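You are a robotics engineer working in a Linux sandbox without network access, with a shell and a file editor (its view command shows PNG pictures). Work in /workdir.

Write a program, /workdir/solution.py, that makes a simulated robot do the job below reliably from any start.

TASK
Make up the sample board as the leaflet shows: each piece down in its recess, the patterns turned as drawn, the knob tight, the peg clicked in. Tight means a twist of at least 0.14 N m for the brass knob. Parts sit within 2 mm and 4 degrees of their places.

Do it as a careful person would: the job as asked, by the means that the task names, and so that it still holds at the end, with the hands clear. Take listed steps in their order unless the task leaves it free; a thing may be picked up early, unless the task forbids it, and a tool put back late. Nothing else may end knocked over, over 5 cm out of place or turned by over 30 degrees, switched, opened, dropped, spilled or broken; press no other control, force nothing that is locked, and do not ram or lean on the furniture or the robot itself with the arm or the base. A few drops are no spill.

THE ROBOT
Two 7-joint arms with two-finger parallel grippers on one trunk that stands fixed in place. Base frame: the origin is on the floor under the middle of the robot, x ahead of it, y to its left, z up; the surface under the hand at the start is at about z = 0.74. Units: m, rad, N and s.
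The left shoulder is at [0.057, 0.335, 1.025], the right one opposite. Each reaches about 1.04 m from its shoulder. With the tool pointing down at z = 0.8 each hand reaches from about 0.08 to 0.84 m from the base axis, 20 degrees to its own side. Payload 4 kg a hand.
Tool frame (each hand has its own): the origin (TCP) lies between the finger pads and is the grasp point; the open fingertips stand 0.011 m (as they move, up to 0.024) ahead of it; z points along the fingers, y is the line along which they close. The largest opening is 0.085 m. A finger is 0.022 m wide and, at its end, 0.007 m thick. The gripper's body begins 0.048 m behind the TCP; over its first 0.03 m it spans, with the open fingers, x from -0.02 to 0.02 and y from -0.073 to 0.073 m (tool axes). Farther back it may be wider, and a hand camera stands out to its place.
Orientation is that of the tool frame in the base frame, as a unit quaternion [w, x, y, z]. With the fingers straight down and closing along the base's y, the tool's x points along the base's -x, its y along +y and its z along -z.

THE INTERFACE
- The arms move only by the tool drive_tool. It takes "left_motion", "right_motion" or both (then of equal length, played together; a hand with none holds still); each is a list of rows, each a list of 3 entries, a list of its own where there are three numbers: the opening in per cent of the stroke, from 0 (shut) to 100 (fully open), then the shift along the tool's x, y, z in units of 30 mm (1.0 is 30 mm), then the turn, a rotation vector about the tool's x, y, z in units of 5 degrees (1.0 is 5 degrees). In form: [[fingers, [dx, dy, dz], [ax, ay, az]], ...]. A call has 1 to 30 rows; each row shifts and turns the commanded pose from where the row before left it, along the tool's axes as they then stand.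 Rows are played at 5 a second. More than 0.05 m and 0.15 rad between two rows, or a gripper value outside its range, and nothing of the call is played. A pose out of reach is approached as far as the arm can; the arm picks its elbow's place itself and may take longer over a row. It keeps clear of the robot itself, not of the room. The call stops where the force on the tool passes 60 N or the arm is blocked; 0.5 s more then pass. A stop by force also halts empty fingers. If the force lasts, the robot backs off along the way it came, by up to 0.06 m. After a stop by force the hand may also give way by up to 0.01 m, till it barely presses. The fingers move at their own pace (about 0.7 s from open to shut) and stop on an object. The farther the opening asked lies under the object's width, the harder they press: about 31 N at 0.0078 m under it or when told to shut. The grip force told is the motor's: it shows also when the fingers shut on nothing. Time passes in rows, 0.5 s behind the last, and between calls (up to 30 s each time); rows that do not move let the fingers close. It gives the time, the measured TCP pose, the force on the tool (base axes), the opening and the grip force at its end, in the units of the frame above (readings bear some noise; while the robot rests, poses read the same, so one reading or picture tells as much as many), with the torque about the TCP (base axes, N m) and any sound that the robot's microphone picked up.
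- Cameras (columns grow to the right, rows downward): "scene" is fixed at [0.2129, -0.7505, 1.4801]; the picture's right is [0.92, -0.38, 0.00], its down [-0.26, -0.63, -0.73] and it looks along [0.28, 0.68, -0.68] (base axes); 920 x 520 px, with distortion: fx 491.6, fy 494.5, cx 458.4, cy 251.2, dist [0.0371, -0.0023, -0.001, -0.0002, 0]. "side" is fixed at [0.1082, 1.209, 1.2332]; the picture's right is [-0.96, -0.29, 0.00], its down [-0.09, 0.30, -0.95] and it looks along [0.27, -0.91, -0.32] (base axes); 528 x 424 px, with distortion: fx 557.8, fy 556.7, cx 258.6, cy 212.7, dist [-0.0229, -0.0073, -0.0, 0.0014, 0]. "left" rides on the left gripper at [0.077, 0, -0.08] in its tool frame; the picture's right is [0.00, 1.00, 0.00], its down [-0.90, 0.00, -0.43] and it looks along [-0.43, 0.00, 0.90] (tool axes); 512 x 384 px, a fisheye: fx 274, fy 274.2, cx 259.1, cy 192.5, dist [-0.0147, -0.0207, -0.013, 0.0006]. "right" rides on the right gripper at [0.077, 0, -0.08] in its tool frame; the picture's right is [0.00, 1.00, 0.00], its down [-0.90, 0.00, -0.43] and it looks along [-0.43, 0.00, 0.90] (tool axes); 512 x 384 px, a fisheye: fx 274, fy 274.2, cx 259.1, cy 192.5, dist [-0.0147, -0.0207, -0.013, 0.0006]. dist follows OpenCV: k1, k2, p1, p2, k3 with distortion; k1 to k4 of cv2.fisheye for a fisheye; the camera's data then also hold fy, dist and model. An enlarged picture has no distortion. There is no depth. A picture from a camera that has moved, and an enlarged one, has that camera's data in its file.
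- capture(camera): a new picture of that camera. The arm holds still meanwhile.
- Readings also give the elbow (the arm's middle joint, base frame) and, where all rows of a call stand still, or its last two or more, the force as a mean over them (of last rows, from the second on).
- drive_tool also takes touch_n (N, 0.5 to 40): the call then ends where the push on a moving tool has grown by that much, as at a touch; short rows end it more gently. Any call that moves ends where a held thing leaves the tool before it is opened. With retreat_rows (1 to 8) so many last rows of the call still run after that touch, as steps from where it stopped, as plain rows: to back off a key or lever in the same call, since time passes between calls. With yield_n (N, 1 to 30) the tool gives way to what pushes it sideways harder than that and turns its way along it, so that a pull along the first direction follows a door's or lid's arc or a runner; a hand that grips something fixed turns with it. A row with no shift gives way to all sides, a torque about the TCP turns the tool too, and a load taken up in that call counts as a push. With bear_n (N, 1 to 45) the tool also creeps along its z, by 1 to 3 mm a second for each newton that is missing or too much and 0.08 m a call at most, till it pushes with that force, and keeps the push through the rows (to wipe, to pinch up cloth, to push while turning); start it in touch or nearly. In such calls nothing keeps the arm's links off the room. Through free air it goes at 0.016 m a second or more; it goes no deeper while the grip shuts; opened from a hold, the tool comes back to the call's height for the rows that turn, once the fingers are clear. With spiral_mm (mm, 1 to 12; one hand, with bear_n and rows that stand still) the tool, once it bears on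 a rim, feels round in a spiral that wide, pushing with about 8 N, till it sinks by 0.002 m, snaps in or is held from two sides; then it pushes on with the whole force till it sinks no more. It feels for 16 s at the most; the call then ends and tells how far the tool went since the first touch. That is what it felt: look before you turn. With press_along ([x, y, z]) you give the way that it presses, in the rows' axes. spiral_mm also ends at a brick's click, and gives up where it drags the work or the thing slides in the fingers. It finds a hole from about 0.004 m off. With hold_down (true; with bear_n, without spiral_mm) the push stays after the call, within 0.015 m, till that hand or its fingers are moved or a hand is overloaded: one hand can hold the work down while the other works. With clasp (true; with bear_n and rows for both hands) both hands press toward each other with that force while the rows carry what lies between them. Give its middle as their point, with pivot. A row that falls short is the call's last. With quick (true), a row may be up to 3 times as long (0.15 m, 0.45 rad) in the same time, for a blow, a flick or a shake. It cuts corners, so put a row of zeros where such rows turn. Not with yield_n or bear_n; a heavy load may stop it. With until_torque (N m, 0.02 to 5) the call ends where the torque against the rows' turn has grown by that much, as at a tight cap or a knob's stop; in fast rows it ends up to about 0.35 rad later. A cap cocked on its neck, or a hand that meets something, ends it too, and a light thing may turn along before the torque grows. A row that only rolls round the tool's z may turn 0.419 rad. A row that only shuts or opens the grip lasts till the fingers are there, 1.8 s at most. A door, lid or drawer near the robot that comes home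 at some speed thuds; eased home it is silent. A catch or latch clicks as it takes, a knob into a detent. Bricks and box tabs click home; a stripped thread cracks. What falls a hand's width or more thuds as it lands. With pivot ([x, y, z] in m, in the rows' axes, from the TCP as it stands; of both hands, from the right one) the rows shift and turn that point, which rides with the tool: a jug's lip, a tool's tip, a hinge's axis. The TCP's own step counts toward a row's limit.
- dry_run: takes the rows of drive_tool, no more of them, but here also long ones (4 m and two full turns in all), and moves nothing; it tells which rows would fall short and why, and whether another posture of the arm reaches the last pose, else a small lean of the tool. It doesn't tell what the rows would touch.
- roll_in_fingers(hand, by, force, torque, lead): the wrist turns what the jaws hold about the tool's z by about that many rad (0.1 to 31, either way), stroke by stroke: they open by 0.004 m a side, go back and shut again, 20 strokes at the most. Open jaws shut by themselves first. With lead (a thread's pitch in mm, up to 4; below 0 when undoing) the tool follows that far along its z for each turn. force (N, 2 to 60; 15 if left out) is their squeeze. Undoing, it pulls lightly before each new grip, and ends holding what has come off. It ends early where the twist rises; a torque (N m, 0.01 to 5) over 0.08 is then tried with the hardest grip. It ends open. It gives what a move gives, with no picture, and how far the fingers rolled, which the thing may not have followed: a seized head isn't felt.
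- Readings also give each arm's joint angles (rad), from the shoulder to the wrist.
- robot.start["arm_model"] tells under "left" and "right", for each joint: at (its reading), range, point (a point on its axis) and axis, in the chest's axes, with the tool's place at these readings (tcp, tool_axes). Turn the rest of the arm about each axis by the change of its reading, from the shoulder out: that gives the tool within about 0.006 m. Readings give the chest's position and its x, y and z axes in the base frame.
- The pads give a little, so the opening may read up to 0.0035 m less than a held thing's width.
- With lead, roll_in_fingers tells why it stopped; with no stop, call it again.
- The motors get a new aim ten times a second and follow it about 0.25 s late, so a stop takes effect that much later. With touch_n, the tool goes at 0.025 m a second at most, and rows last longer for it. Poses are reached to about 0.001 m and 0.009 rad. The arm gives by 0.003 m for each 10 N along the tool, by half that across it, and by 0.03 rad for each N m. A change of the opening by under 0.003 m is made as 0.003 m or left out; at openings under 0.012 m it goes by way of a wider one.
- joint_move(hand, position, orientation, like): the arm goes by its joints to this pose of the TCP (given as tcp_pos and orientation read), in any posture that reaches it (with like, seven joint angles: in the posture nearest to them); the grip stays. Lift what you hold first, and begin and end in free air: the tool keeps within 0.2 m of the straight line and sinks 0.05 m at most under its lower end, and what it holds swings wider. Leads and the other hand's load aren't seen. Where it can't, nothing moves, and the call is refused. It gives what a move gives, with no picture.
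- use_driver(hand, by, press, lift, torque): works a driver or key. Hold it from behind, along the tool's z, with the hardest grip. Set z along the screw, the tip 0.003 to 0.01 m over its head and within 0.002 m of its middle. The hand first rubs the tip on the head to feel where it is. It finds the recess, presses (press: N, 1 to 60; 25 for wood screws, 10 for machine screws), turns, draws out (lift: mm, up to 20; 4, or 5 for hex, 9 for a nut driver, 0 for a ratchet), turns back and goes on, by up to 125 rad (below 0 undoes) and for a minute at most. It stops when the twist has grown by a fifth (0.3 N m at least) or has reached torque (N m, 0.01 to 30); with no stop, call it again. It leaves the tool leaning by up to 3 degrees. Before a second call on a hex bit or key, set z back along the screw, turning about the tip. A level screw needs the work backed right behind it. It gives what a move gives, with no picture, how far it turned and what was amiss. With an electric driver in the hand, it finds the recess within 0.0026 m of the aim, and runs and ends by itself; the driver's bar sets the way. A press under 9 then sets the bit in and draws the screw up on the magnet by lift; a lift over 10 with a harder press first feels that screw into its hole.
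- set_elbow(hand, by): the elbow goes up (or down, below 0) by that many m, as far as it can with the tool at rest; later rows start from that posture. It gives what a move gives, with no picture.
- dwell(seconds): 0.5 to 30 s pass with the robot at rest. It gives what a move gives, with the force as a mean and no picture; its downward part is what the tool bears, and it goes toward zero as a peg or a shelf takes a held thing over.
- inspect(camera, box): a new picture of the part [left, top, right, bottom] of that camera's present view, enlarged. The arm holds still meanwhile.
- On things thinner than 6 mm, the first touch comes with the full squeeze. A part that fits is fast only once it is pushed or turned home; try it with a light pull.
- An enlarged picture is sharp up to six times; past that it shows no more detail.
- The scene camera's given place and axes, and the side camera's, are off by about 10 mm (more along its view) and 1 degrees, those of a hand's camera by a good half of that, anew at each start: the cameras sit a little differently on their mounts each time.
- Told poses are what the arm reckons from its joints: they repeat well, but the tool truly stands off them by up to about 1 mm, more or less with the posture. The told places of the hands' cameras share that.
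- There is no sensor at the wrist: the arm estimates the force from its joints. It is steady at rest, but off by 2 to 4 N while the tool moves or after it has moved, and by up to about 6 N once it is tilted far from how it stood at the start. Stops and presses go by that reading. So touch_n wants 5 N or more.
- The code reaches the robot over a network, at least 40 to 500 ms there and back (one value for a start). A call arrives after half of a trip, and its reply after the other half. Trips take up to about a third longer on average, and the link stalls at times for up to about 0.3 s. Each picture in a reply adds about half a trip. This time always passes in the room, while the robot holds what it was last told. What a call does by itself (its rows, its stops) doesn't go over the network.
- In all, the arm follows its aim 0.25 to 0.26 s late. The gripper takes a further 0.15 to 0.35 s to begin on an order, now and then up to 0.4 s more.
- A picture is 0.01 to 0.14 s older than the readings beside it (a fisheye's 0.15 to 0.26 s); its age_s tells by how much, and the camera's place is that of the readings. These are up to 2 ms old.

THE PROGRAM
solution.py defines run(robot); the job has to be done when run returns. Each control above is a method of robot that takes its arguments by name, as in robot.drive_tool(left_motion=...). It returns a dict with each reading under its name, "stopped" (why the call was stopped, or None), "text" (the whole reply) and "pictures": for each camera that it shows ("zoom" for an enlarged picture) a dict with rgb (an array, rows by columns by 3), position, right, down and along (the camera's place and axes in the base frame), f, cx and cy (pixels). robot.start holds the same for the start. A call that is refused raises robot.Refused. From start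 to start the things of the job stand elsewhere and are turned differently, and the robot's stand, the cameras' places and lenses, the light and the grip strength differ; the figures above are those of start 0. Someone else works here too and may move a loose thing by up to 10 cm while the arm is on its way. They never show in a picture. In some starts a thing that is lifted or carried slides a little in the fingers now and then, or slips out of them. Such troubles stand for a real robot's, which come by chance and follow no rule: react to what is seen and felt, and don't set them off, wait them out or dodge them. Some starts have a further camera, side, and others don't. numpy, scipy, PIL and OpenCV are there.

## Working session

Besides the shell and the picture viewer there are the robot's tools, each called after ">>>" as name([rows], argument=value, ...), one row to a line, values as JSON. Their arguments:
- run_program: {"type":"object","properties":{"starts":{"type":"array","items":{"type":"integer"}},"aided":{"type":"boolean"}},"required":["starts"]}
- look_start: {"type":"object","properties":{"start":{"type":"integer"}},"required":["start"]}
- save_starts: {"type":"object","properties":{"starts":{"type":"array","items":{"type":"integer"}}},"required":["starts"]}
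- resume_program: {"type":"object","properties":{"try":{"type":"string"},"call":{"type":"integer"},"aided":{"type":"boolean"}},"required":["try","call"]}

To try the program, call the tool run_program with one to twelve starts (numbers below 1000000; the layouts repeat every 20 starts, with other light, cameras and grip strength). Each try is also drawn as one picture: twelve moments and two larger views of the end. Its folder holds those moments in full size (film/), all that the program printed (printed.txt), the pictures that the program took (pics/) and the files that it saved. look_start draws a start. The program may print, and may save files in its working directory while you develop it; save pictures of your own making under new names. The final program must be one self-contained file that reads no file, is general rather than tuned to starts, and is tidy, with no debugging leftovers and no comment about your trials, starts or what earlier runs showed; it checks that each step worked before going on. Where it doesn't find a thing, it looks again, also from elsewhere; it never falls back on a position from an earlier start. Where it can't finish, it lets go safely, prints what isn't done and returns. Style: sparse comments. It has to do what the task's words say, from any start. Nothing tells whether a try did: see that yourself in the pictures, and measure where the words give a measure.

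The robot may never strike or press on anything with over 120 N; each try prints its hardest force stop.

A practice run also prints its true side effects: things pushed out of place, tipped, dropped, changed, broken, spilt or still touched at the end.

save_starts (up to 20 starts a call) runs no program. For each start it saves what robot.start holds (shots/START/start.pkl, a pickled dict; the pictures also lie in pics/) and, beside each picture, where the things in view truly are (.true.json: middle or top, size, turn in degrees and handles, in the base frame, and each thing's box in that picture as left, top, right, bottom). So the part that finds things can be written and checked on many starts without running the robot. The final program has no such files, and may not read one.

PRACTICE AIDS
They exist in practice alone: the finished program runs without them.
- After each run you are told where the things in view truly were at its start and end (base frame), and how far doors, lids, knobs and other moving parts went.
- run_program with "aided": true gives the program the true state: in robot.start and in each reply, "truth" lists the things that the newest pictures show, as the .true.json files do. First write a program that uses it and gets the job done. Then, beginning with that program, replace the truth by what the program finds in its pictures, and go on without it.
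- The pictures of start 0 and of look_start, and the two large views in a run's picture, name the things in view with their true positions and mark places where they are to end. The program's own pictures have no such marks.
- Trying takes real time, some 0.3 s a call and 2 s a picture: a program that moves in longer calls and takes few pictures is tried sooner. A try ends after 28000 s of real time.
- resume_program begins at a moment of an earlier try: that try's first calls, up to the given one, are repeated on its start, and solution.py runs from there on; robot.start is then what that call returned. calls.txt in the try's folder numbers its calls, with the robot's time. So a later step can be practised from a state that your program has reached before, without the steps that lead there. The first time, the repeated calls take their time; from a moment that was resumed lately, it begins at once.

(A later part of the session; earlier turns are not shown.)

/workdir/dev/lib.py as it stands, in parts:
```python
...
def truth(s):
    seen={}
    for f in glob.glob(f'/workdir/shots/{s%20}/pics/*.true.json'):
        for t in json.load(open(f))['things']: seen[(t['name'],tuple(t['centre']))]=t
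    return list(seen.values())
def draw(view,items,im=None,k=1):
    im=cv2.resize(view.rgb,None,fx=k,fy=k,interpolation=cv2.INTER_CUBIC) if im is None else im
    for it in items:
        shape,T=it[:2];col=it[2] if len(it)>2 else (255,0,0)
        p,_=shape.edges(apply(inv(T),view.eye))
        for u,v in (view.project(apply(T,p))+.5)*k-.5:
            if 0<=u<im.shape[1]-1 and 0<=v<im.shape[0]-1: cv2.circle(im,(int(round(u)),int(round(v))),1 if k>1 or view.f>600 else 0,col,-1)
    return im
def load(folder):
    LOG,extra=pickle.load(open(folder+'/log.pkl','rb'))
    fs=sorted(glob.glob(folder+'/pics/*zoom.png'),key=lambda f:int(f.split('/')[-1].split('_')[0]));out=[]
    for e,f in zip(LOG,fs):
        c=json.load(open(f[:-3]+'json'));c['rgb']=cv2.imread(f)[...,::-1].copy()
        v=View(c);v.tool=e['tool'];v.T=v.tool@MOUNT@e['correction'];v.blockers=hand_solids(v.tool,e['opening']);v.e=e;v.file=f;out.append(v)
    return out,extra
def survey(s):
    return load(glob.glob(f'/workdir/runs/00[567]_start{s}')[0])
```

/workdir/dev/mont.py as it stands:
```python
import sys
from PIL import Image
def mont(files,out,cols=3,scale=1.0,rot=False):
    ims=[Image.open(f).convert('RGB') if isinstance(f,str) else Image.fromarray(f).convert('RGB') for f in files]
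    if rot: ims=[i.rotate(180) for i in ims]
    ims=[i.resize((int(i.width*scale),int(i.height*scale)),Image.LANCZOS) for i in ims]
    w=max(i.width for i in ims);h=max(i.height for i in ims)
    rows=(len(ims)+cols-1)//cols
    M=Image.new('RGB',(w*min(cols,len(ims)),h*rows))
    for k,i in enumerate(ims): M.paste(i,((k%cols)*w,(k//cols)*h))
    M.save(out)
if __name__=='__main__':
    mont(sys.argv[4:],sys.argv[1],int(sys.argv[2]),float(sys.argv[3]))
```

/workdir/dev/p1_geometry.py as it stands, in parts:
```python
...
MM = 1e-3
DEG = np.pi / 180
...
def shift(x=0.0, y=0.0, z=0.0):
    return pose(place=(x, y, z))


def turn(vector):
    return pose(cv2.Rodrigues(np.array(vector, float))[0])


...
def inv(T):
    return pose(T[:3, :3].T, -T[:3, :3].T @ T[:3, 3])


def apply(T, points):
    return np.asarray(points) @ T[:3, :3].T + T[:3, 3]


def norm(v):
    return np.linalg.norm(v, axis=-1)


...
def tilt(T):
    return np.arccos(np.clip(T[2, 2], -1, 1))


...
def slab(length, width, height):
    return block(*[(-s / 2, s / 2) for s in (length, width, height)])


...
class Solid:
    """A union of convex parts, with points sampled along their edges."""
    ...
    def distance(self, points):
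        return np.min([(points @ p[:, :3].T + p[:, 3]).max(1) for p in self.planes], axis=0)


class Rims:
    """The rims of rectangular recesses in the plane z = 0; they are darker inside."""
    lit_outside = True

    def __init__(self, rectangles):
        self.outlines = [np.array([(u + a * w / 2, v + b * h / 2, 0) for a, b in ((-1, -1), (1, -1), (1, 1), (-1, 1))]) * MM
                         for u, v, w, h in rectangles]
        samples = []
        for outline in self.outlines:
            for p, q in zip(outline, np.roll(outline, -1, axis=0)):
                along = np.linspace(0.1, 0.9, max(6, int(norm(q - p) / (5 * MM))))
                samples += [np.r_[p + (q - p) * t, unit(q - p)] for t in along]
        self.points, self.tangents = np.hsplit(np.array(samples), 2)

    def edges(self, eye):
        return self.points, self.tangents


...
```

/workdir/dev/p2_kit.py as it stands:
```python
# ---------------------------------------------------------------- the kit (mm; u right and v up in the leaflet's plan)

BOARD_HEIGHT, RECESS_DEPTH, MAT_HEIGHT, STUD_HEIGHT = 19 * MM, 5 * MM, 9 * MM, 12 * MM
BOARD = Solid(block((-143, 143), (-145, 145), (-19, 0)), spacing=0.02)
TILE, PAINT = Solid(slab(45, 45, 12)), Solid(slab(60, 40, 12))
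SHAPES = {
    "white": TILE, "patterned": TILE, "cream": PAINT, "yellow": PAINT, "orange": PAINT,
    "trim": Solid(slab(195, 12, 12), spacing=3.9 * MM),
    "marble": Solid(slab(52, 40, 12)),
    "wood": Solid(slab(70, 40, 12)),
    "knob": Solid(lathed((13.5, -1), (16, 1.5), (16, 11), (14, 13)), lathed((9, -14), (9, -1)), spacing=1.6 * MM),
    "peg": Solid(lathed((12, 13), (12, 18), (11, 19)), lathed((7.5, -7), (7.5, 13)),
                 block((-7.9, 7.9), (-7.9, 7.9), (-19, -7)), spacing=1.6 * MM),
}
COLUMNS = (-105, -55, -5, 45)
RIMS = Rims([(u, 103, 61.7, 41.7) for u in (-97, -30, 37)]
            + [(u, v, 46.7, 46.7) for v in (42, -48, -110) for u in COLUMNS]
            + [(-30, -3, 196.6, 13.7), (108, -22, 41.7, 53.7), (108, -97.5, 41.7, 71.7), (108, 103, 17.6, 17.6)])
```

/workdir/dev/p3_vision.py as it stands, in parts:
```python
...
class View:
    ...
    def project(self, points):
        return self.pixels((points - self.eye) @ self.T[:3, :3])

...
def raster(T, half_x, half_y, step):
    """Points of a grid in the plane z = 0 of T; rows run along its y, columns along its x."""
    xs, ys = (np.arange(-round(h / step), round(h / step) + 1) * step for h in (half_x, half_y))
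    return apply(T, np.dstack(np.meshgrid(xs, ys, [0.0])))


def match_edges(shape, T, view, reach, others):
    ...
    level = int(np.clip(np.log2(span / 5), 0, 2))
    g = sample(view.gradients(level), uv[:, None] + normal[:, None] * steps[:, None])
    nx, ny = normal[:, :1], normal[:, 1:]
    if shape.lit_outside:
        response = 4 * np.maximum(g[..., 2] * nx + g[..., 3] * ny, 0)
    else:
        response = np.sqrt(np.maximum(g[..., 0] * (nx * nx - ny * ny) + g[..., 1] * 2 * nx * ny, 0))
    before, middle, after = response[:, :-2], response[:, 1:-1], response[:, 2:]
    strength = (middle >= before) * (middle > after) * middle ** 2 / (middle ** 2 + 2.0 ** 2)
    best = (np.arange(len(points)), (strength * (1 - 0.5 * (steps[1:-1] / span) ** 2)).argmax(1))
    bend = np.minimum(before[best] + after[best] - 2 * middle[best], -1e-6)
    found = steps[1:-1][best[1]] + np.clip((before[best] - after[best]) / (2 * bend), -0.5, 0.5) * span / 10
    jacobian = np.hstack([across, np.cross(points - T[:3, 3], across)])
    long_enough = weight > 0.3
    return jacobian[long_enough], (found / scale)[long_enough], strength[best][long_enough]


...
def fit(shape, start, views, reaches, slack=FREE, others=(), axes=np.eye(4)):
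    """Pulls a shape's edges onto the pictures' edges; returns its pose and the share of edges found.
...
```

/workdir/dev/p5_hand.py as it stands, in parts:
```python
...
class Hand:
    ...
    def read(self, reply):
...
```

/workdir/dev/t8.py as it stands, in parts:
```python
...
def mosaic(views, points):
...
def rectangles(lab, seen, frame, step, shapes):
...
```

View /workdir/pics/a.png

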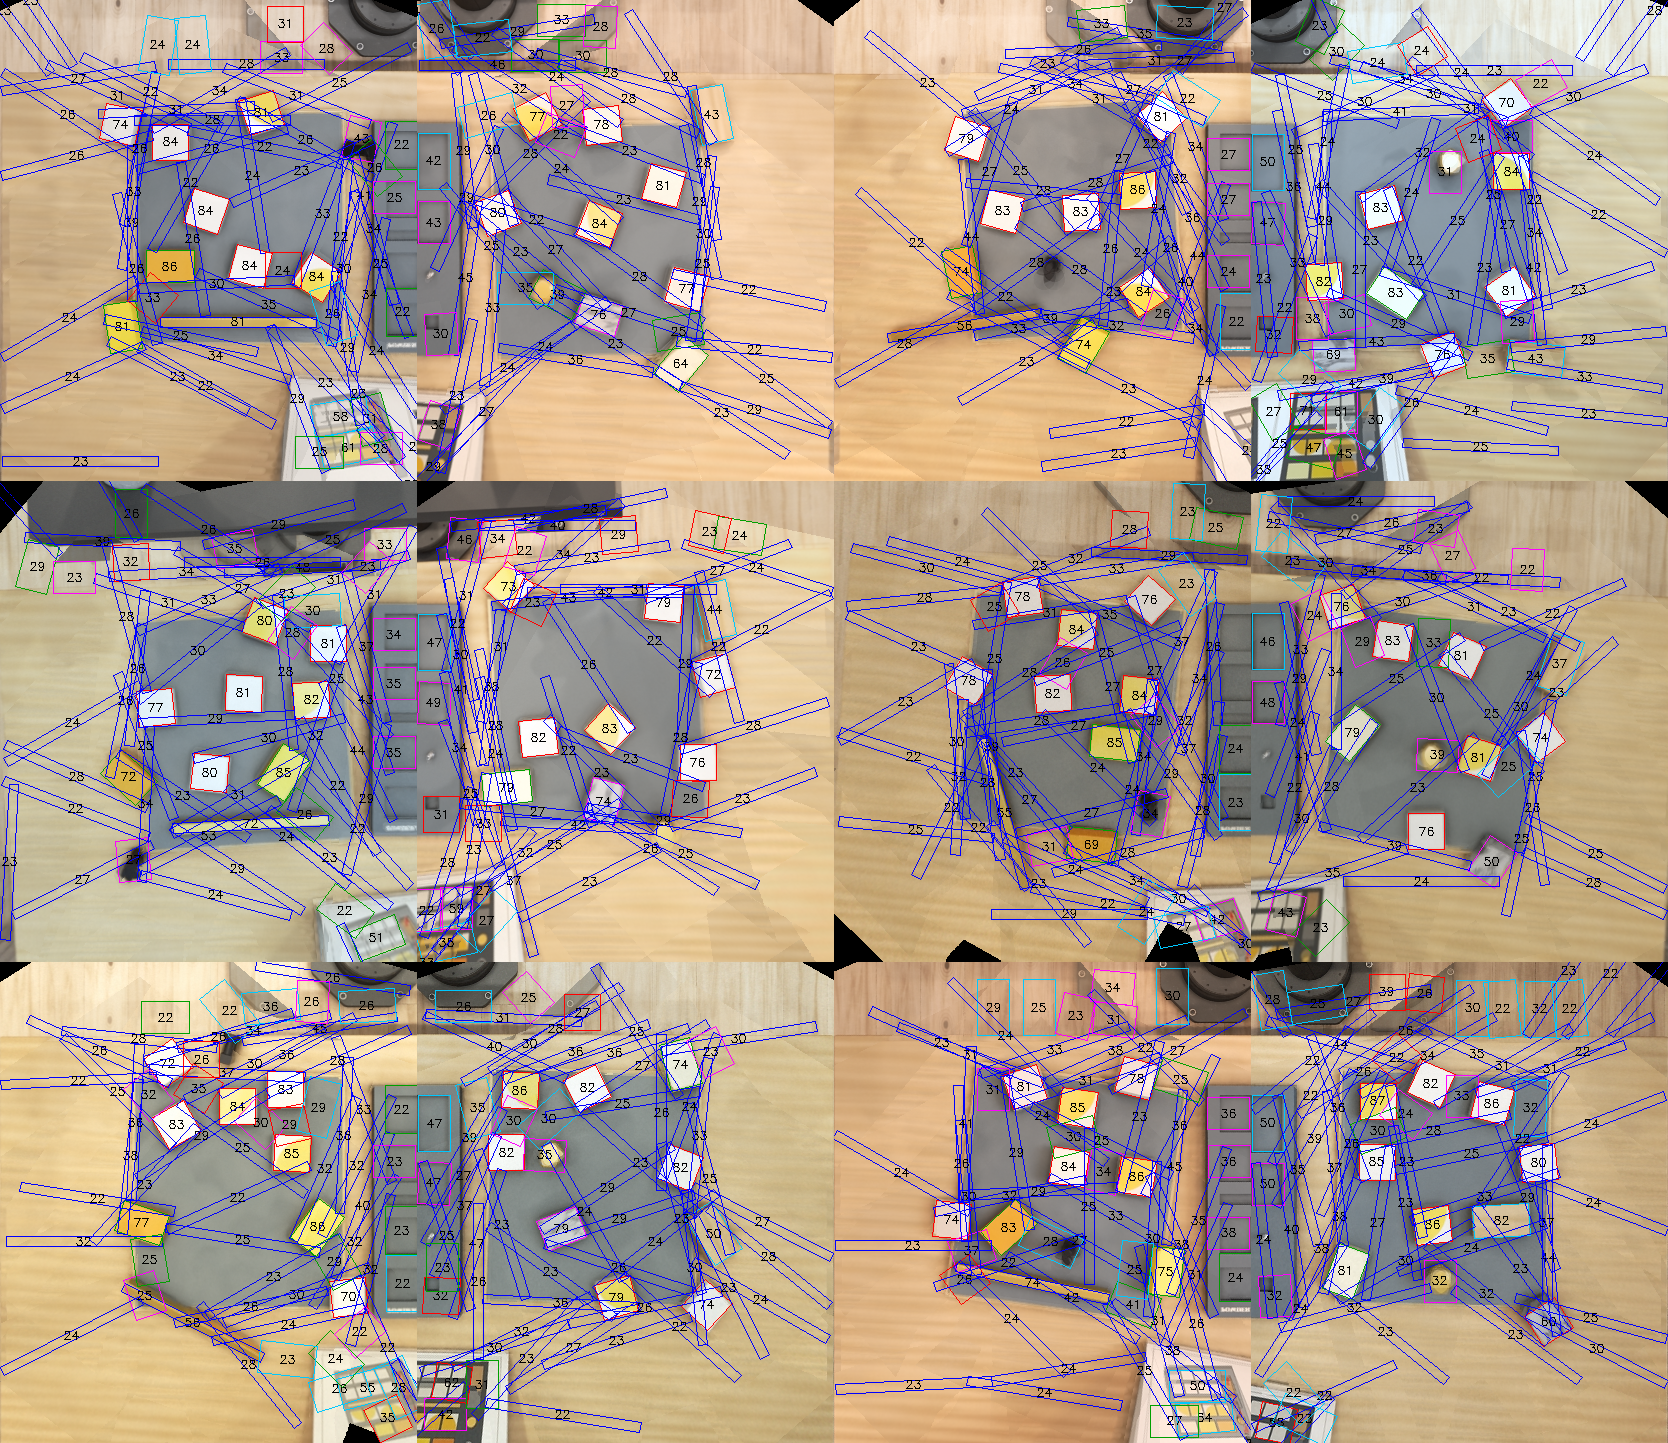

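```bash
cd /workdir/dev && export OMP_NUM_THREADS=1 OPENBLAS_NUM_THREADS=1 && cat > t9.py <<'E'
from t8 import *
def settle(shape,guess,views):
    tips=[np.zeros(3)]+[s*min(0.3,0.016/l)*a for a,l in ((X,shape.size[1]),(Y,shape.size[0])) for s in (1,-1)]
    best=(guess,0)
    for tip in tips:
        best=max(best,fit(shape,guess@shift(z=-5*MM)@turn(tip),views,(6,4,3,2,1.5,1.5)),key=lambda f:f[1])
        if best[1]>0.68: break
    return best
def face(shape,T,views):
    P=raster(T@shift(z=shape.size[2]/2),*(shape.size[:2]/2-2.5*MM),2*MM)
    return mosaic(views,P)[0]
out={}
names={TILE:'tile',PAINT:'paint',SHAPES['trim']:'trim',SHAPES['marble']:'marble',SHAPES['wood']:'wood'}
for s in map(int,sys.argv[1:]):
    V,B=survey(s);tr=truth(s)
    for h,sg in(('left',-1),('right',1)):
        vs=[v for v in V if v.e['tag']=='survey' and v.e['hand']==h]
        cal=[v for v in V if v.e['tag']=='cal' and v.e['hand']==h]
        l,sn=mosaic(cal,raster(B[h],.12,.12,.004));grey=np.median(l[sn],0)
        frame=B[h]@shift(sg*.35,0,0);step=1.5*MM
        lab,seen=mosaic(vs,raster(frame,.26,.3,step))
        table=np.median(lab[seen&(lab[...,2]>grey[2]+15)],0)
        R=rectangles(lab,seen,frame,step,list(names));found=[]
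        for sc,sh,T in R:
            if sc<.33 or abs(apply(inv(B[h]),T[:3,3])[0])<.145: continue
            if any(f[1].distance(apply(inv(f[2]),apply(T,np.vstack([sh.corners*(.7,.7,0),[(0,0,0)]]))*(1,1,0)+(0,0,f[2][2,3]))).min()<0 for f in found if f[3]>.5): continue
            F,sup=settle(sh,T,vs)
            if sup>.3:
                col=face(sh,F,vs)
                d=min((norm(np.array(t['centre'])-F[:3,3])*1000,t['name']) for t in tr)
                found.append((sc,sh,F,sup,col,d))
        out[s,h]=dict(grey=grey,table=table,found=[(f[0],names[f[1]])+f[2:] for f in found],B=B[h])
pickle.dump(out,open(f'/tmp/det{sys.argv[1]}.pkl','wb'))
E
time (python3 t9.py $(seq 0 9) & python3 t9.py $(seq 10 19); wait)
cat > t10.py <<'E'
from lib import *
D={**pickle.load(open('/tmp/det0.pkl','rb')),**pickle.load(open('/tmp/det10.pkl','rb'))}
from collections import defaultdict
G=defaultdict(list)
for k,e in D.items():
    for sc,n,F,sup,col,d in e['found']:
        c=np.median(col.reshape(-1,3),0)
        loc=apply(inv(e['B']),F[:3,3])*1000
        G[d[1] if d[0]<6 else '?'+n].append((k,np.r_[sc,sup,d[0],loc,tilt(F)/DEG,c,e['grey'],e['table']]))
for n,L in G.items():
    A=np.array([l[1] for l in L]);print(n,len(L))
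    if n[0]!='?': print(A.min(0),A.mean(0),A.max(0),sep='\n')
    else:
        for k,a in L:
            if a[1]>.4: print(k[0],k[1][0],a[:2],a[3:13].round().astype(int))
E
python3 t10.py
```

```text
yellow paint sample 24
[   0.52    0.35    0.46 -462.83 -114.29   -9.09    0.22   79.56  -17.93   47.6    39.92   -4.41   -7.81   68.51   -4.36   18.93]
[   0.81    0.59    2.17 -268.88   22.86   -4.96    6.2    89.55  -10.76   59.07   47.02   -1.38   -2.17   77.29    3.04   25.96]
[   0.9     0.81    5.78 -194.96  132.23   -1.76   27.58   95.94   -4.88   77.62   54.15    1.49    3.11   83.93    9.27   32.14]
patterned tile 83
[   0.54    0.3     0.31 -501.81 -173.12  -11.9     0.2    76.54  -15.99   17.73   37.53   -4.41   -8.     66.31   -4.36   15.32]
[  0.82   0.62   1.89  10.01 -54.38  -5.23   4.19  88.92  -6.99  51.96  46.51  -1.23  -2.05  76.33   3.33  25.15]
[  0.88   0.82   5.32 465.22 176.85  -2.98  23.1   98.33  -0.33  69.78  54.15   1.49   3.11  85.49   9.27  32.14]
white tile 169
[   0.53    0.31    0.16 -472.92 -204.67   -9.98    0.12   83.66   -4.85   -6.17   37.53   -4.41   -8.     66.31   -4.36   15.32]
[  0.8    0.62   1.9    1.69 -58.37  -5.05   5.36  94.65  -0.22   1.9   46.55  -1.26  -2.11  76.43   3.24  25.03]
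[  0.87   0.85   5.9  463.56 144.77   0.09  25.15  99.92   5.27  10.92  54.15   1.49   3.11  85.49   9.27  32.14]
?paint 92
0 l [0.79 0.4 ] [-450   -5   -5    5   70   13   61   40   -1    0]
1 l [0.84 0.51] [-404   80   -5    1   82    6   62   49   -2    0]
1 r [0.43 0.42] [189 251  -8  14  46  -1   5  45  -2  -3]
1 r [0.42 0.42] [150 252  -4  11  60  -1   6  45  -2  -3]
1 r [0.33 0.42] [164 230  -3  13  55  -1   4  45  -2  -3]
2 l [0.76 0.51] [-471   66   -5   18   64   13   57   40   -2   -3]
2 r [0.35 0.45] [ 278 -254   -5   15   55    0    8   44   -3   -7]
2 r [0.34 0.42] [ 240 -127  -10    6   50   -3   -6   44   -3   -7]
3 l [0.82 0.68] [-347  -86   -5    1   77    5   55   44    0   -3]
3 r [0.58 0.46] [147 235  -3  20  53   2   8  44   0  -1]
3 r [0.55 0.47] [163 232 -11   5  46   2   6  44   0  -1]
4 l [0.87 0.64] [-398   33   -6    1   75    9   60   49   -1   -5]
4 l [0.58 0.45] [-186  212    4    9   81    1    5   49   -1   -5]
5 l [0.87 0.65] [-409   50   -3    0   79    8   63   47   -1   -5]
5 l [0.4  0.49] [-235 -265   -3   36   38    0    0   47   -1   -5]
5 r [0.54 0.47] [208 218  -4  12  57   2   8  43   0  -2]
5 r [0.4  0.44] [ 183 -268   -8   11   48    2    2   43    0   -2]
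6 l [0.8  0.64] [-453   32   -4    1   74   11   62   47   -1    0]
6 l [0.39 0.43] [-186  259  -15   15   80   -2   20   47   -1    0]
7 l [0.8  0.66] [-453   30   -6   17   78   13   65   48   -1   -7]
8 l [0.79 0.56] [-445   17   -5    3   75    9   63   51   -3    1]
8 r [0.68 0.41] [311  34  -1   2  86   1   3  53  -1   1]
9 l [0.77 0.73] [-451   40   -6   18   77   16   65   46    1    2]
9 r [0.7  0.53] [173 212  -4  21  74  -3   0  47  -2  -8]
9 r [0.58 0.42] [189 148 -13  19  74  -1  -7  47  -2  -8]
9 r [0.5  0.46] [223 225 -12  22  55  -2  -1  47  -2  -8]
10 l [0.74 0.48] [-452   71   -8    9   75    2   57   47   -3   -5]
10 r [0.35 0.44] [149 219 -10  36  65   2  10  54  -1  -1]
11 l [0.71 0.49] [-461   69   -7   12   73   14   64   43    0    1]
11 r [0.33 0.47] [147 264  -6  11  51   1  11  38   0   2]
12 l [0.86 0.67] [-392   56   -4    0   80   -4   53   49   -4   -8]
12 r [0.67 0.61] [172 252  -9  24  77   0  11  51  -2   1]
13 l [0.87 0.64] [-392   54   -5    2   76   11   64   47   -2   -5]
13 l [0.47 0.4 ] [-209  268    3   15   66   -2   19   47   -2   -5]
14 l [0.86 0.7 ] [-393   31   -4    1   76   15   64   49    1    0]
15 l [0.82 0.67] [-429   24   -4    1   75    9   62   46   -2   -2]
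15 r [0.42 0.43] [ 184 -269   -8   11   49    0    6   52   -3   -2]
16 l [0.72 0.62] [-289  159   -8   19   66   11   58   41   -1    2]
17 l [0.87 0.63] [-403   48   -4    1   83    9   61   54    1   -3]
17 r [0.65 0.5 ] [182 232  -4  14  81   2   4  53   1  -7]
18 l [0.87 0.67] [-302   37   -4    2   75   10   63   46   -1   -3]
18 l [0.33 0.5 ] [-262 -276   -2   16   71    4   17   46   -1   -3]
19 l [0.78 0.7 ] [-433   26   -4    1   82    7   64   53   -3    3]
?trim 52
0 l [0.72 0.43] [-283  112  -10   16   73    0   44   40   -1    0]
2 r [0.4  0.47] [ 194 -272   -4   15   22    0    1   44   -3   -7]
3 l [0.48 0.43] [-190  -27  -18   66   72    2   20   44    0   -3]
4 r [0.42 0.5 ] [ 188 -217  -13    4   43    8   16   48    1    0]
6 r [0.42 0.5 ] [ 222 -214  -11    4   36    4   12   42    0    2]
6 r [0.33 0.49] [610 170 -13  32  40   4  11  42   0   2]
7 r [0.34 0.43] [173  -8  -5   2  64   4  18  38  -1  -5]
8 l [0.36 0.48] [-212 -205  -14    4   29    1    7   51   -3    1]
12 l [0.37 0.46] [-206 -195  -12    1   55   -1    8   49   -4   -8]
12 l [0.35 0.49] [-236 -195  -12    3   55   -1    9   49   -4   -8]
15 l [0.41 0.54] [-234 -215  -12    5   40    2   10   46   -2   -2]
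17 l [0.41 0.53] [-213 -254   -5   17   37    3    4   54    1   -3]
18 l [0.38 0.41] [-155  338   -2   11   50    2    7   46   -1   -3]
18 r [0.37 0.56] [ 198 -215  -10    5   51    2    9   50   -2   -4]
?wood 89
0 l [0.6  0.68] [-174  246    5    2   69    0   10   40   -1    0]
0 r [0.65 0.45] [436 117  -6   5  77   3  27  45  -2  -1]
1 r [0.63 0.46] [351 144  -8   2  73   0  20  45  -2  -3]
1 r [0.47 0.41] [188 251  -8  18  45  -1   5  45  -2  -3]
1 r [0.44 0.43] [150 267  -5  23  69  -1   6  45  -2  -3]
2 r [0.8  0.72] [396  94  -2   1  75   0  20  44  -3  -7]
3 r [0.83 0.72] [403  18  -2   2  79   5  25  44   0  -1]
4 l [0.64 0.55] [-174  256   -3   11   80   -2   26   49   -1   -5]
4 l [0.62 0.45] [-187  214    1    7   79    1    5   49   -1   -5]
4 l [0.47 0.41] [-168  214   -2    8   76    1    5   49   -1   -5]
4 r [0.45 0.59] [ 461 -158   -8   18   86    7   25   48    1    0]
5 l [0.45 0.44] [-285 -275   -4   13   78    2   11   47   -1   -5]
5 r [0.66 0.61] [341 115  -2   1  78   4  23  43   0  -2]
5 r [0.5  0.41] [209 225  -7  29  61   2   9  43   0  -2]
5 r [0.45 0.54] [230 202   6  19  72   2   8  43   0  -2]
5 r [0.37 0.4 ] [ 183 -263   -9    8   49    2    2   43    0   -2]
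6 l [0.56 0.45] [-186  209    7    5   77    0    8   47   -1    0]
6 l [0.54 0.46] [-174  245    4   16   80   -2   29   47   -1    0]
6 l [0.41 0.4 ] [-153  251  -11   27   68    0   20   47   -1    0]
6 r [0.59 0.61] [403 121  -3   1  72   4  27  42   0   2]
7 l [0.65 0.51] [-205  233    1    9   84    1    3   48   -1   -7]
7 l [0.58 0.45] [-189  284  -16    4   77   -1   20   48   -1   -7]
7 r [0.81 0.6 ] [365  64  -5   2  69   4  20  38  -1  -5]
7 r [0.33 0.44] [ 181 -253   -5    6   53    3    9   38   -1   -5]
8 r [0.66 0.46] [438  14  -2  10  88   3  20  53  -1   1]
9 r [0.5  0.44] [168 257  -5   9  50  -1  13  47  -2  -8]
9 r [0.48 0.41] [184 145  -8   2  72  -1  -6  47  -2  -8]
9 r [0.46 0.55] [444 151  -6  16  74  -1  21  47  -2  -8]
9 r [0.39 0.45] [223 226  -2   7  53  -2  -1  47  -2  -8]
10 r [0.46 0.59] [ 465 -140   -7   14   84    3   25   54   -1   -1]
10 r [0.34 0.53] [149 221 -17  21  64   2  10  54  -1  -1]
11 r [0.53 0.49] [328 168  -6  18  66   6  30  38   0   2]
12 r [0.81 0.68] [243  48  -3   2  83   2  21  51  -2   1]
13 l [0.61 0.51] [-231  230    3   13   76   -1    5   47   -2   -5]
13 l [0.54 0.41] [-222  270   -1   14   70   -3   23   47   -2   -5]
13 r [0.59 0.57] [447  47  -3   2  78   4  24  43   0  -3]
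14 l [0.65 0.59] [-145  272  -10   13   86    2   30   49    1    0]
14 l [0.52 0.44] [-161  227   -2   16   83    4   10   49    1    0]
14 r [0.83 0.77] [401  22  -2   1  78   2  22  47  -2  -4]
15 r [0.72 0.56] [334 103  -3   4  87   0  26  52  -3  -2]
15 r [0.33 0.43] [ 174 -264   -9   13   45   -1    5   52   -3   -2]
17 r [0.63 0.68] [383 108  -2   1  88   3  14  53   1  -7]
17 r [0.38 0.58] [183 282  -2  18  67   2  21  53   1  -7]
18 l [0.37 0.43] [-166 -101   -6   28   69    5   25   46   -1   -3]
18 r [0.82 0.61] [309  16  -3   1  87   1  20  50  -2  -4]
19 l [0.57 0.53] [-153  225    4    5   82   -1   13   53   -3    3]
19 r [0.53 0.62] [459  41  -5  12  78   0  26  46  -3  -1]
?marble 99
0 r [0.78 0.74] [ 180 -136   -3    3   83    0    1   45   -2   -1]
1 l [0.59 0.4 ] [-202  106    1   17   99    0    2   49   -2    0]
1 r [0.72 0.62] [202 150  -8   3  73  -1  -2  45  -2  -3]
1 r [0.46 0.44] [149 254  -6  15  59  -1   6  45  -2  -3]
1 r [0.34 0.46] [189 248  -3  11  45  -1   5  45  -2  -3]
2 r [0.61 0.51] [408 187  -6  15  67  -2  -5  44  -3  -7]
3 r [0.74 0.6 ] [386  93  -4   0  76   3   1  44   0  -1]
3 r [0.61 0.49] [149 227   1   9  56   2   8  44   0  -1]
3 r [0.52 0.56] [164 231  -9  12  47   2   7  44   0  -1]
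3 r [0.36 0.49] [167 281  -8  15  27   1   3  44   0  -1]
4 l [0.5  0.43] [-176  219   -9   17   79    1    5   49   -1   -5]
4 l [0.48 0.45] [-159  214   -4    9   75    1    5   49   -1   -5]
4 r [0.77 0.57] [317  92  -4   2  83   4   5  48   1   0]
5 l [0.36 0.44] [-276 -279  -15    5   79    2   12   47   -1   -5]
5 r [0.79 0.6 ] [257  94  -2   1  78   2   1  43   0  -2]
5 r [0.64 0.48] [209 214  -3  17  55   2   8  43   0  -2]
5 r [0.57 0.48] [230 211  -3  17  59   2   8  43   0  -2]
6 l [0.48 0.43] [-162  247   -5   18   78   -1   34   47   -1    0]
6 l [0.37 0.47] [-184  249    1   16   83   -2   24   47   -1    0]
6 r [0.73 0.59] [444 -95  -4   2  78   2   5  42   0   2]
7 l [0.44 0.42] [-183  274   -5   13   77   -2   24   48   -1   -7]
7 r [0.77 0.57] [222  38  -2   3  70   1  -3  38  -1  -5]
8 r [0.79 0.48] [312  35  -1   6  88   1   3  53  -1   1]
9 r [0.72 0.47] [193 145  -4  12  73  -1  -6  47  -2  -8]
9 r [0.48 0.49] [222 217  -4  18  53  -2  -1  47  -2  -8]
9 r [0.43 0.48] [162 100  -8   8  65   2  18  47  -2  -8]
10 r [0.75 0.55] [323  99  -4   1  83   1   1  54  -1  -1]
10 r [0.5  0.46] [ 148 -228   -6    6   41    2    7   54   -1   -1]
10 r [0.45 0.47] [159 231  -9  13  56   2  10  54  -1  -1]
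11 l [0.69 0.41] [-466   69  -12    7   73   14   64   43    0    1]
11 r [0.75 0.44] [316  90  -2   1  70   2   4  38   0   2]
12 l [0.39 0.48] [-284 -263  -11   18   66   -3    9   49   -4   -8]
12 l [0.35 0.4 ] [-238 -254   -5   12   40   -2    3   49   -4   -8]
12 r [0.53 0.51] [445  48  -7  17  86   0   3  51  -2   1]
12 r [0.37 0.42] [ 177 -255   -4   13   46    2    8   51   -2    1]
13 r [0.75 0.56] [357  41  -3   2  78   2  -2  43   0  -3]
13 r [0.35 0.43] [ 262 -270    6   15   81    5   15   43    0   -3]
14 l [0.43 0.45] [-168  226   -2   18   85    4   10   49    1    0]
14 r [0.62 0.68] [460 147  -4  13  71   0  -1  47  -2  -4]
15 l [0.46 0.51] [-151  271    2   19   70   -1    9   46   -2   -2]
15 l [0.36 0.48] [-276 -281  -14    7   79    2   19   46   -2   -2]
15 r [0.75 0.66] [179 101  -3   2  85  -2   0  52  -3  -2]
15 r [0.5  0.44] [159 221  -4  14  54  -1  10  52  -3  -2]
16 l [0.35 0.54] [-147  251    5   35   69    1   12   41   -1    2]
16 r [0.55 0.4 ] [388 174  -2  18  68   0   3  46  -2   0]
17 r [0.78 0.67] [360 -27  -3   1  87   2  -4  53   1  -7]
17 r [0.47 0.52] [ 172 -235  -12    3   48    3    0   53    1   -7]
17 r [0.37 0.49] [232 228   7  38  57   2   3  53   1  -7]
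18 l [0.34 0.52] [-222 -233    0   29   55    4   15   46   -1   -3]
18 l [0.33 0.46] [-267 -277    0   20   71    4   17   46   -1   -3]
18 r [0.74 0.53] [332 124  -3   2  83   0  -4  50  -2  -4]
19 r [0.81 0.68] [271  32  -3   1  82  -2   1  46  -3  -1]
19 r [0.43 0.53] [151 224  -7  18  59  -1  10  46  -3  -1]
?tile 41
0 r [0.82 0.63] [444 -62 -10  12  98   0   1  45  -2  -1]
1 r [0.4  0.47] [171 249  -5  29  52  -1   5  45  -2  -3]
5 r [0.62 0.41] [251 205  -3  18  56   2   7  43   0  -2]
5 r [0.56 0.49] [210 212  -3   9  63   2   8  43   0  -2]
5 r [0.43 0.53] [212 260   7   9  51   3  29  43   0  -2]
8 l [0.36 0.44] [-235 -219   10    5   42    1    9   51   -3    1]
8 r [0.37 0.43] [ 186 -243   -1   13   40    2    8   53   -1    1]
9 r [0.47 0.54] [180 265   5   6  67  -2  33  47  -2  -8]
9 r [0.39 0.48] [220 214  -5  19  54  -2   0  47  -2  -8]
10 r [0.4  0.41] [160 232  -5  14  55   2   9  54  -1  -1]
11 r [0.37 0.4 ] [317  95  -8  19  69   2   4  38   0   2]
12 r [0.39 0.45] [225 246  -6   5  57   0  10  51  -2   1]
15 r [0.46 0.51] [162 219   3  15  52  -1  10  52  -3  -2]
17 l [0.44 0.43] [-329 -231   -3   12   59    6   12   54    1   -3]
17 r [0.35 0.46] [235 227  -4  17  55   2   2  53   1  -7]
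cream paint sample 20
[   0.68    0.51    0.28  189.31 -171.41   -8.28    0.18   82.67   -5.47   -1.06   37.53   -3.06   -8.     66.31   -1.76   15.32]
[  0.8    0.65   1.96 260.02  44.77  -4.64   4.47  92.8   -2.04   9.73  46.36  -1.22  -2.23  76.17   3.07  23.59]
[  0.86   0.76   4.42 438.12 165.05  -1.54  21.59  99.55   0.59  15.06  53.79   0.72   2.07  85.49   7.47  28.37]
brass trim 18
[   0.59    0.53    0.67 -450.15   46.15   -8.69    2.75   55.21  -10.24   28.59   40.28   -4.41   -7.81   68.51   -4.36   18.93]
[   0.7     0.65    2.73 -343.41  123.37   -6.03    7.17   71.79    2.5    43.51   47.19   -1.22   -2.02   76.9     3.58   26.56]
[   0.83    0.79    5.96 -262.67  161.32   -3.57   14.77   86.54   12.15   48.52   54.15    1.49    3.11   83.93    9.27   32.14]
real	1m40.873s
user	3m13.594s
sys	0m0.761s
```

```bash
cd /workdir/dev && export OMP_NUM_THREADS=1 OPENBLAS_NUM_THREADS=1 && cat >> lib.py <<'E'
def crop(view,items,half=55,k=2.5):
    im=draw(view,items,k=k);c=np.round(view.project(items[0][1][:3,3])*k).astype(int);h=int(half*k)
    return cv2.getRectSubPix(im,(2*h,2*h),(float(c[0]),float(c[1])))
E
cat > t11.py <<'E'
from lib import *
D={**pickle.load(open('/tmp/det0.pkl','rb')),**pickle.load(open('/tmp/det10.pkl','rb'))}
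SH=dict(SHAPES,tile=TILE,paint=PAINT)
ims=[]
for s,h,n,p in((0,'right','tile',(444,-62)),(0,'left','paint',(-450,-5)),(0,'left','trim',(-283,112)),(16,'right','marble',(388,174)),(8,'right','wood',(438,14))):
    e=D[s,h];V,B=survey(s)
    f=min((f for f in e['found'] if f[1]==n),key=lambda f:norm(apply(inv(e['B']),f[2][:3,3])[:2]*1000-p))
    ims+=[crop(v,[(SH[n],f[2])]) for v in V if v.e['tag']=='survey' and v.e['hand']==h]
mont(ims,'/workdir/pics/a.png',6)
E
python3 t11.py
```

```text
(no output)
```

View /workdir/pics/a.png

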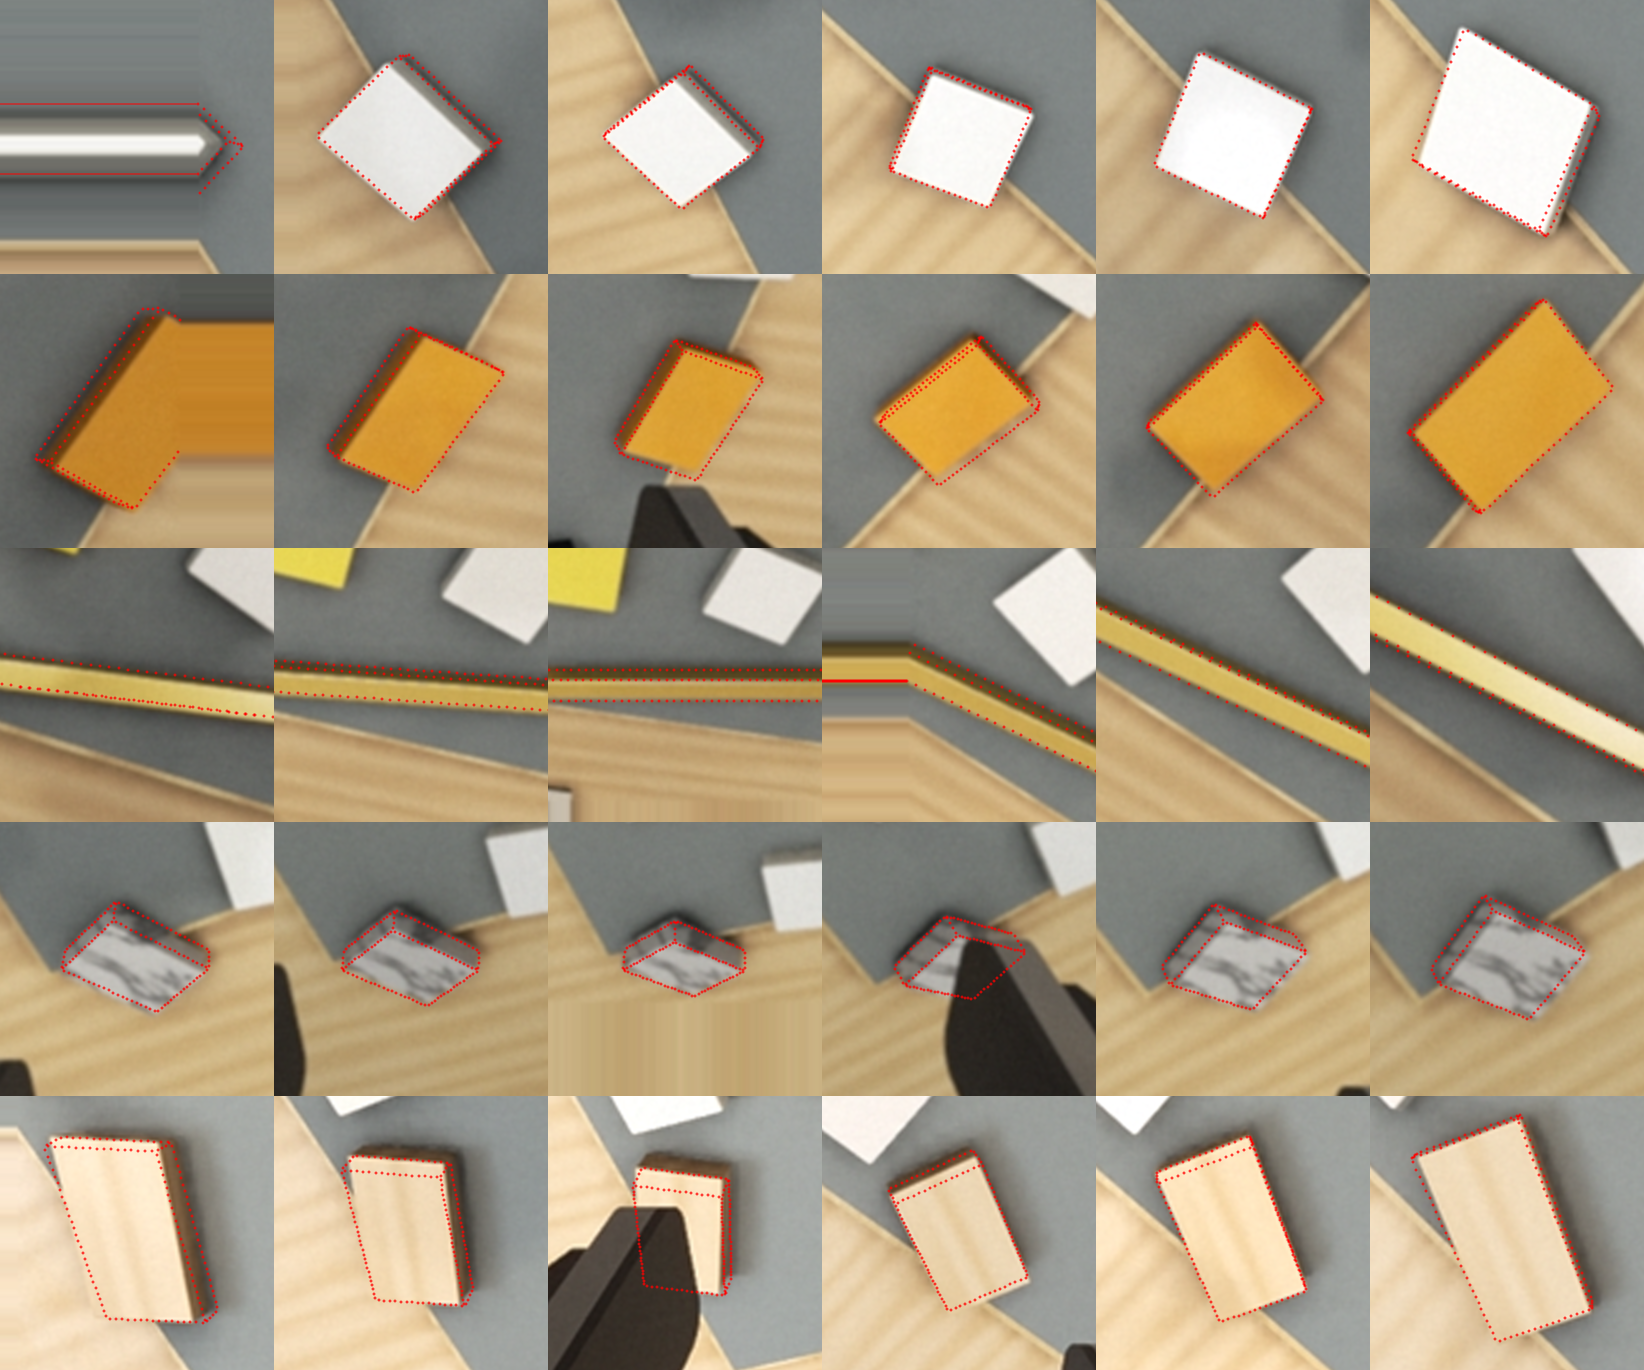

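```bash
cd /workdir/dev && export OMP_NUM_THREADS=1 OPENBLAS_NUM_THREADS=1 && python3 - <<'E'
s=open('p1_geometry.py').read()
s=s.replace('''class Rims:''','''class Slab(Solid):
    """A flat piece; only its upper face stands out in pictures."""

    def __init__(self, length, width):
        super().__init__(slab(length, width, 12), spacing=2.4 * MM)

    def edges(self, eye):
        upper = self.points[:, 2] > 5.9 * MM
        return self.points[upper], self.tangents[upper]


class Rims:''')
open('p1_geometry.py','w').write(s)
s=open('p2_kit.py').read()
s=s.replace('Solid(slab(45, 45, 12)), Solid(slab(60, 40, 12))','Slab(45, 45), Slab(60, 40)').replace('Solid(slab(195, 12, 12), spacing=3.9 * MM)','Slab(195, 12)').replace('Solid(slab(52, 40, 12))','Slab(52, 40)').replace('Solid(slab(70, 40, 12))','Slab(70, 40)')
open('p2_kit.py','w').write(s)
s=open('p3_vision.py').read()
s=s.replace('''    strength = (middle >= before) * (middle > after) * middle ** 2 / (middle ** 2 + 2.0 ** 2)
    best = (np.arange(len(points)), (strength * (1 - 0.5 * (steps[1:-1] / span) ** 2)).argmax(1))
''','''    peaks = (middle >= before) * (middle > after) * middle
    best = (np.arange(len(points)), (peaks / (peaks + 10) * (1 - 0.5 * (steps[1:-1] / span) ** 2)).argmax(1))
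    strength = peaks ** 2 / (peaks ** 2 + 2.0 ** 2)
''')
open('p3_vision.py','w').write(s)
E
sed -i 's/if best\[1\]>0.68/if best[1]>0.8/' t9.py
time (python3 t9.py $(seq 0 9) & python3 t9.py $(seq 10 19); wait); sed -i 's/if a\[1\]>.4:/if a[1]>.5 and -215<a[4]<200:/' t10.py; python3 t10.py
```

```text
yellow paint sample 22
[   0.52    0.38    0.16 -462.55 -111.2    -9.98    0.31   79.52  -17.93   47.61   39.92   -4.41   -7.81   68.51   -4.36   18.93]
[   0.83    0.66    2.44 -263.27   34.84   -5.91    3.41   89.23  -10.8    59.49   46.82   -1.35   -2.34   76.83    3.03   25.87]
[   0.9     0.85    5.95 -195.59  132.02   -3.63   13.75   95.95   -4.87   77.66   54.15    1.49    3.11   83.93    9.27   32.14]
patterned tile 80
[   0.65    0.51    0.53 -503.28 -172.27  -14.42    0.18   76.73  -15.85   17.77   37.53   -4.41   -8.     66.31   -4.36   15.32]
[  0.83   0.74   1.86   6.15 -57.21  -5.41   3.01  89.11  -7.06  51.8   46.59  -1.22  -2.15  76.42   3.32  25.07]
[  0.88   0.91   5.36 464.79 176.69  -2.98  17.72  98.31  -0.32  69.79  54.15   1.49   3.11  85.49   9.27  32.14]
white tile 161
[   0.58    0.32    0.19 -472.54 -204.58  -11.23    0.12   83.71   -4.85   -6.19   37.53   -4.41   -8.     66.31   -4.36   15.32]
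[  0.81   0.73   1.95   1.03 -60.22  -5.32   3.73  94.68  -0.18   1.95  46.52  -1.22  -2.13  76.37   3.33  25.1 ]
[  0.87   0.94   5.95 462.7  144.87  -1.    24.84  99.92   5.18  10.84  54.15   1.49   3.11  85.49   9.27  32.14]
?paint 90
1 l [0.84 0.6 ] [-404   80   -5    2   82    6   62   49   -2    0]
2 l [0.76 0.61] [-470   66   -9    5   64   13   57   40   -2   -3]
3 l [0.82 0.83] [-348  -86   -5    2   77    5   55   44    0   -3]
4 l [0.87 0.71] [-398   33   -6    1   75    9   60   49   -1   -5]
5 l [0.87 0.73] [-409   50   -3    1   79    8   63   47   -1   -5]
6 l [0.8 0.8] [-453   32   -4    1   74   11   62   47   -1    0]
7 l [0.8  0.75] [-453   29   -6   16   78   13   64   48   -1   -7]
8 l [0.79 0.68] [-445   17   -5    2   75    9   63   51   -3    1]
9 l [0.77 0.83] [-451   40   -6   18   77   16   65   46    1    2]
10 l [0.74 0.52] [-452   71   -9   10   75    2   57   47   -3   -5]
11 l [0.71 0.57] [-461   69   -8   11   73   14   64   43    0    1]
12 l [0.86 0.71] [-392   57   -5    2   80   -4   53   49   -4   -8]
13 l [0.87 0.78] [-392   54   -5    2   76   11   64   47   -2   -5]
14 l [0.86 0.8 ] [-393   31   -5    2   76   15   64   49    1    0]
15 l [0.82 0.75] [-429   25   -5    0   75    9   62   46   -2   -2]
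16 l [0.72 0.77] [-289  158   -8   18   66   11   58   41   -1    2]
17 l [0.87 0.66] [-403   48   -4    1   83    9   61   54    1   -3]
18 l [0.87 0.76] [-302   37   -4    0   75   11   63   46   -1   -3]
19 l [0.78 0.87] [-433   26   -4    1   82    7   64   53   -3    3]
?trim 85
0 r [0.37 0.51] [ 271 -156  -13   61   71    0   19   45   -2   -1]
2 r [0.39 0.58] [207 -99 -18  51  74  -1  17  44  -3  -7]
3 l [0.48 0.52] [-195  -25   -6   50   58    0   -1   44    0   -3]
6 l [0.38 0.73] [-459  -84  -19   56   76    0   23   47   -1    0]
9 r [0.48 0.71] [186 -65 -17  69  88  -5  13  47  -2  -8]
11 l [0.79 0.58] [-313  132  -10    5   68    6   46   43    0    1]
13 l [0.5  0.59] [-439   29  -14   57   64   -1   12   47   -2   -5]
14 l [0.49 0.86] [-188  -40  -19   64   76    7   27   49    1    0]
15 l [0.48 0.72] [-312 -175  -16   71   76    0   25   46   -2   -2]
16 l [0.36 0.62] [-453   73  -18   59   70    1   23   41   -1    2]
18 l [0.37 0.54] [-444  -74  -16   56   64    1   19   46   -1   -3]
19 l [0.4  0.51] [-438  -97  -12   58   78   -1   20   53   -3    3]
19 l [0.4  0.72] [-185  -81  -17   66   83    0   29   53   -3    3]
?wood 96
1 r [0.63 0.55] [352 144  -7   0  73   0  20  45  -2  -3]
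2 r [0.8  0.79] [395  94  -2   0  75   0  20  44  -3  -7]
3 r [0.83 0.78] [403  18  -3   2  79   5  25  44   0  -1]
4 r [0.45 0.63] [ 460 -158   -7   19   86    7   25   48    1    0]
5 r [0.66 0.73] [341 115  -2   1  78   4  23  43   0  -2]
6 r [0.59 0.76] [403 121  -3   1  72   4  27  42   0   2]
7 r [0.81 0.71] [365  64  -4   1  69   4  20  38  -1  -5]
8 r [0.66 0.52] [437  13  -3   4  88   3  20  53  -1   1]
9 r [0.46 0.59] [444 151  -6  17  74  -1  21  47  -2  -8]
10 r [0.46 0.69] [ 465 -140   -7   14   83    3   25   54   -1   -1]
12 r [0.81 0.71] [244  48  -3   1  83   2  21  51  -2   1]
13 r [0.59 0.68] [447  47  -3   1  78   4  24  43   0  -3]
14 r [0.83 0.89] [401  22  -2   1  77   2  22  47  -2  -4]
15 r [0.72 0.66] [335 102  -2   1  87   0  26  52  -3  -2]
16 r [0.4  0.51] [477 -69  -3  13  73   2  26  46  -2   0]
17 r [0.63 0.78] [382 108  -2   0  88   3  14  53   1  -7]
18 r [0.82 0.76] [309  17  -3   1  87   1  20  50  -2  -4]
19 r [0.53 0.67] [459  41  -5  12  78   0  26  46  -3  -1]
?marble 88
0 r [0.78 0.84] [ 181 -136   -3    1   83    0    1   45   -2   -1]
1 r [0.72 0.71] [202 150  -8   2  73  -1  -2  45  -2  -3]
2 r [0.61 0.58] [408 187  -5  15  66  -2  -5  44  -3  -7]
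3 r [0.74 0.74] [385  93  -4   0  77   3   1  44   0  -1]
4 r [0.77 0.68] [317  92  -4   1  83   4   5  48   1   0]
5 r [0.79 0.8 ] [257  94  -2   1  78   2   1  43   0  -2]
6 r [0.73 0.79] [444 -95  -4   1  79   2   5  42   0   2]
7 l [0.38 0.61] [-164  -73  -14   19   70    5   19   48   -1   -7]
7 r [0.77 0.68] [222  38  -2   1  70   1  -3  38  -1  -5]
8 r [0.79 0.53] [312  35  -1   6  87   1   3  53  -1   1]
9 r [0.72 0.59] [193 145 -10   4  73  -1  -7  47  -2  -8]
9 r [0.43 0.58] [162 100  -9  10  65   2  18  47  -2  -8]
10 r [0.75 0.72] [323  99  -4   1  83   1   1  54  -1  -1]
11 r [0.75 0.57] [315  90  -2   3  70   2   4  38   0   2]
12 r [0.53 0.57] [445  48  -7  17  86   0   3  51  -2   1]
13 r [0.75 0.69] [357  41  -2   2  78   2  -2  43   0  -3]
14 r [0.62 0.75] [460 147  -4  14  71   0  -1  47  -2  -4]
15 r [0.75 0.77] [179 100  -3   1  85  -2   0  52  -3  -2]
17 r [0.78 0.83] [360 -27  -3   1  87   2  -4  53   1  -7]
18 r [0.74 0.67] [332 124  -2   1  83   0  -4  50  -2  -4]
19 r [0.81 0.81] [271  32  -3   1  81  -2   1  46  -3  -1]
?tile 27
0 r [0.82 0.69] [444 -62 -10  12  98   0   1  45  -2  -1]
cream paint sample 20
[   0.68    0.58    0.38  188.56 -171.26   -8.54    0.44   82.51   -5.46   -1.06   37.53   -3.06   -8.     66.31   -1.76   15.32]
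[  0.8    0.73   1.95 260.02  44.62  -5.09   3.94  92.81  -2.04   9.73  46.36  -1.22  -2.23  76.17   3.07  23.59]
[  0.86   0.88   4.64 438.05 164.89  -3.04  21.84  99.54   0.59  15.05  53.79   0.72   2.07  85.49   7.47  28.37]
brass trim 18
[   0.59    0.51    0.87 -449.98   45.93   -8.97    0.2    55.09  -10.22   28.57   40.28   -4.41   -7.81   68.51   -4.36   18.93]
[   0.69    0.7     2.54 -346.11  120.93   -5.46    3.25   71.97    2.3    43.35   47.4    -1.3    -2.37   77.01    3.39   26.29]
[   0.83    0.9     5.62 -262.88  161.39    0.08    9.73   86.47   12.13   48.93   54.15    1.49    3.11   83.93    9.27   32.14]
real	1m30.444s
user	2m54.203s
sys	0m0.858s
```

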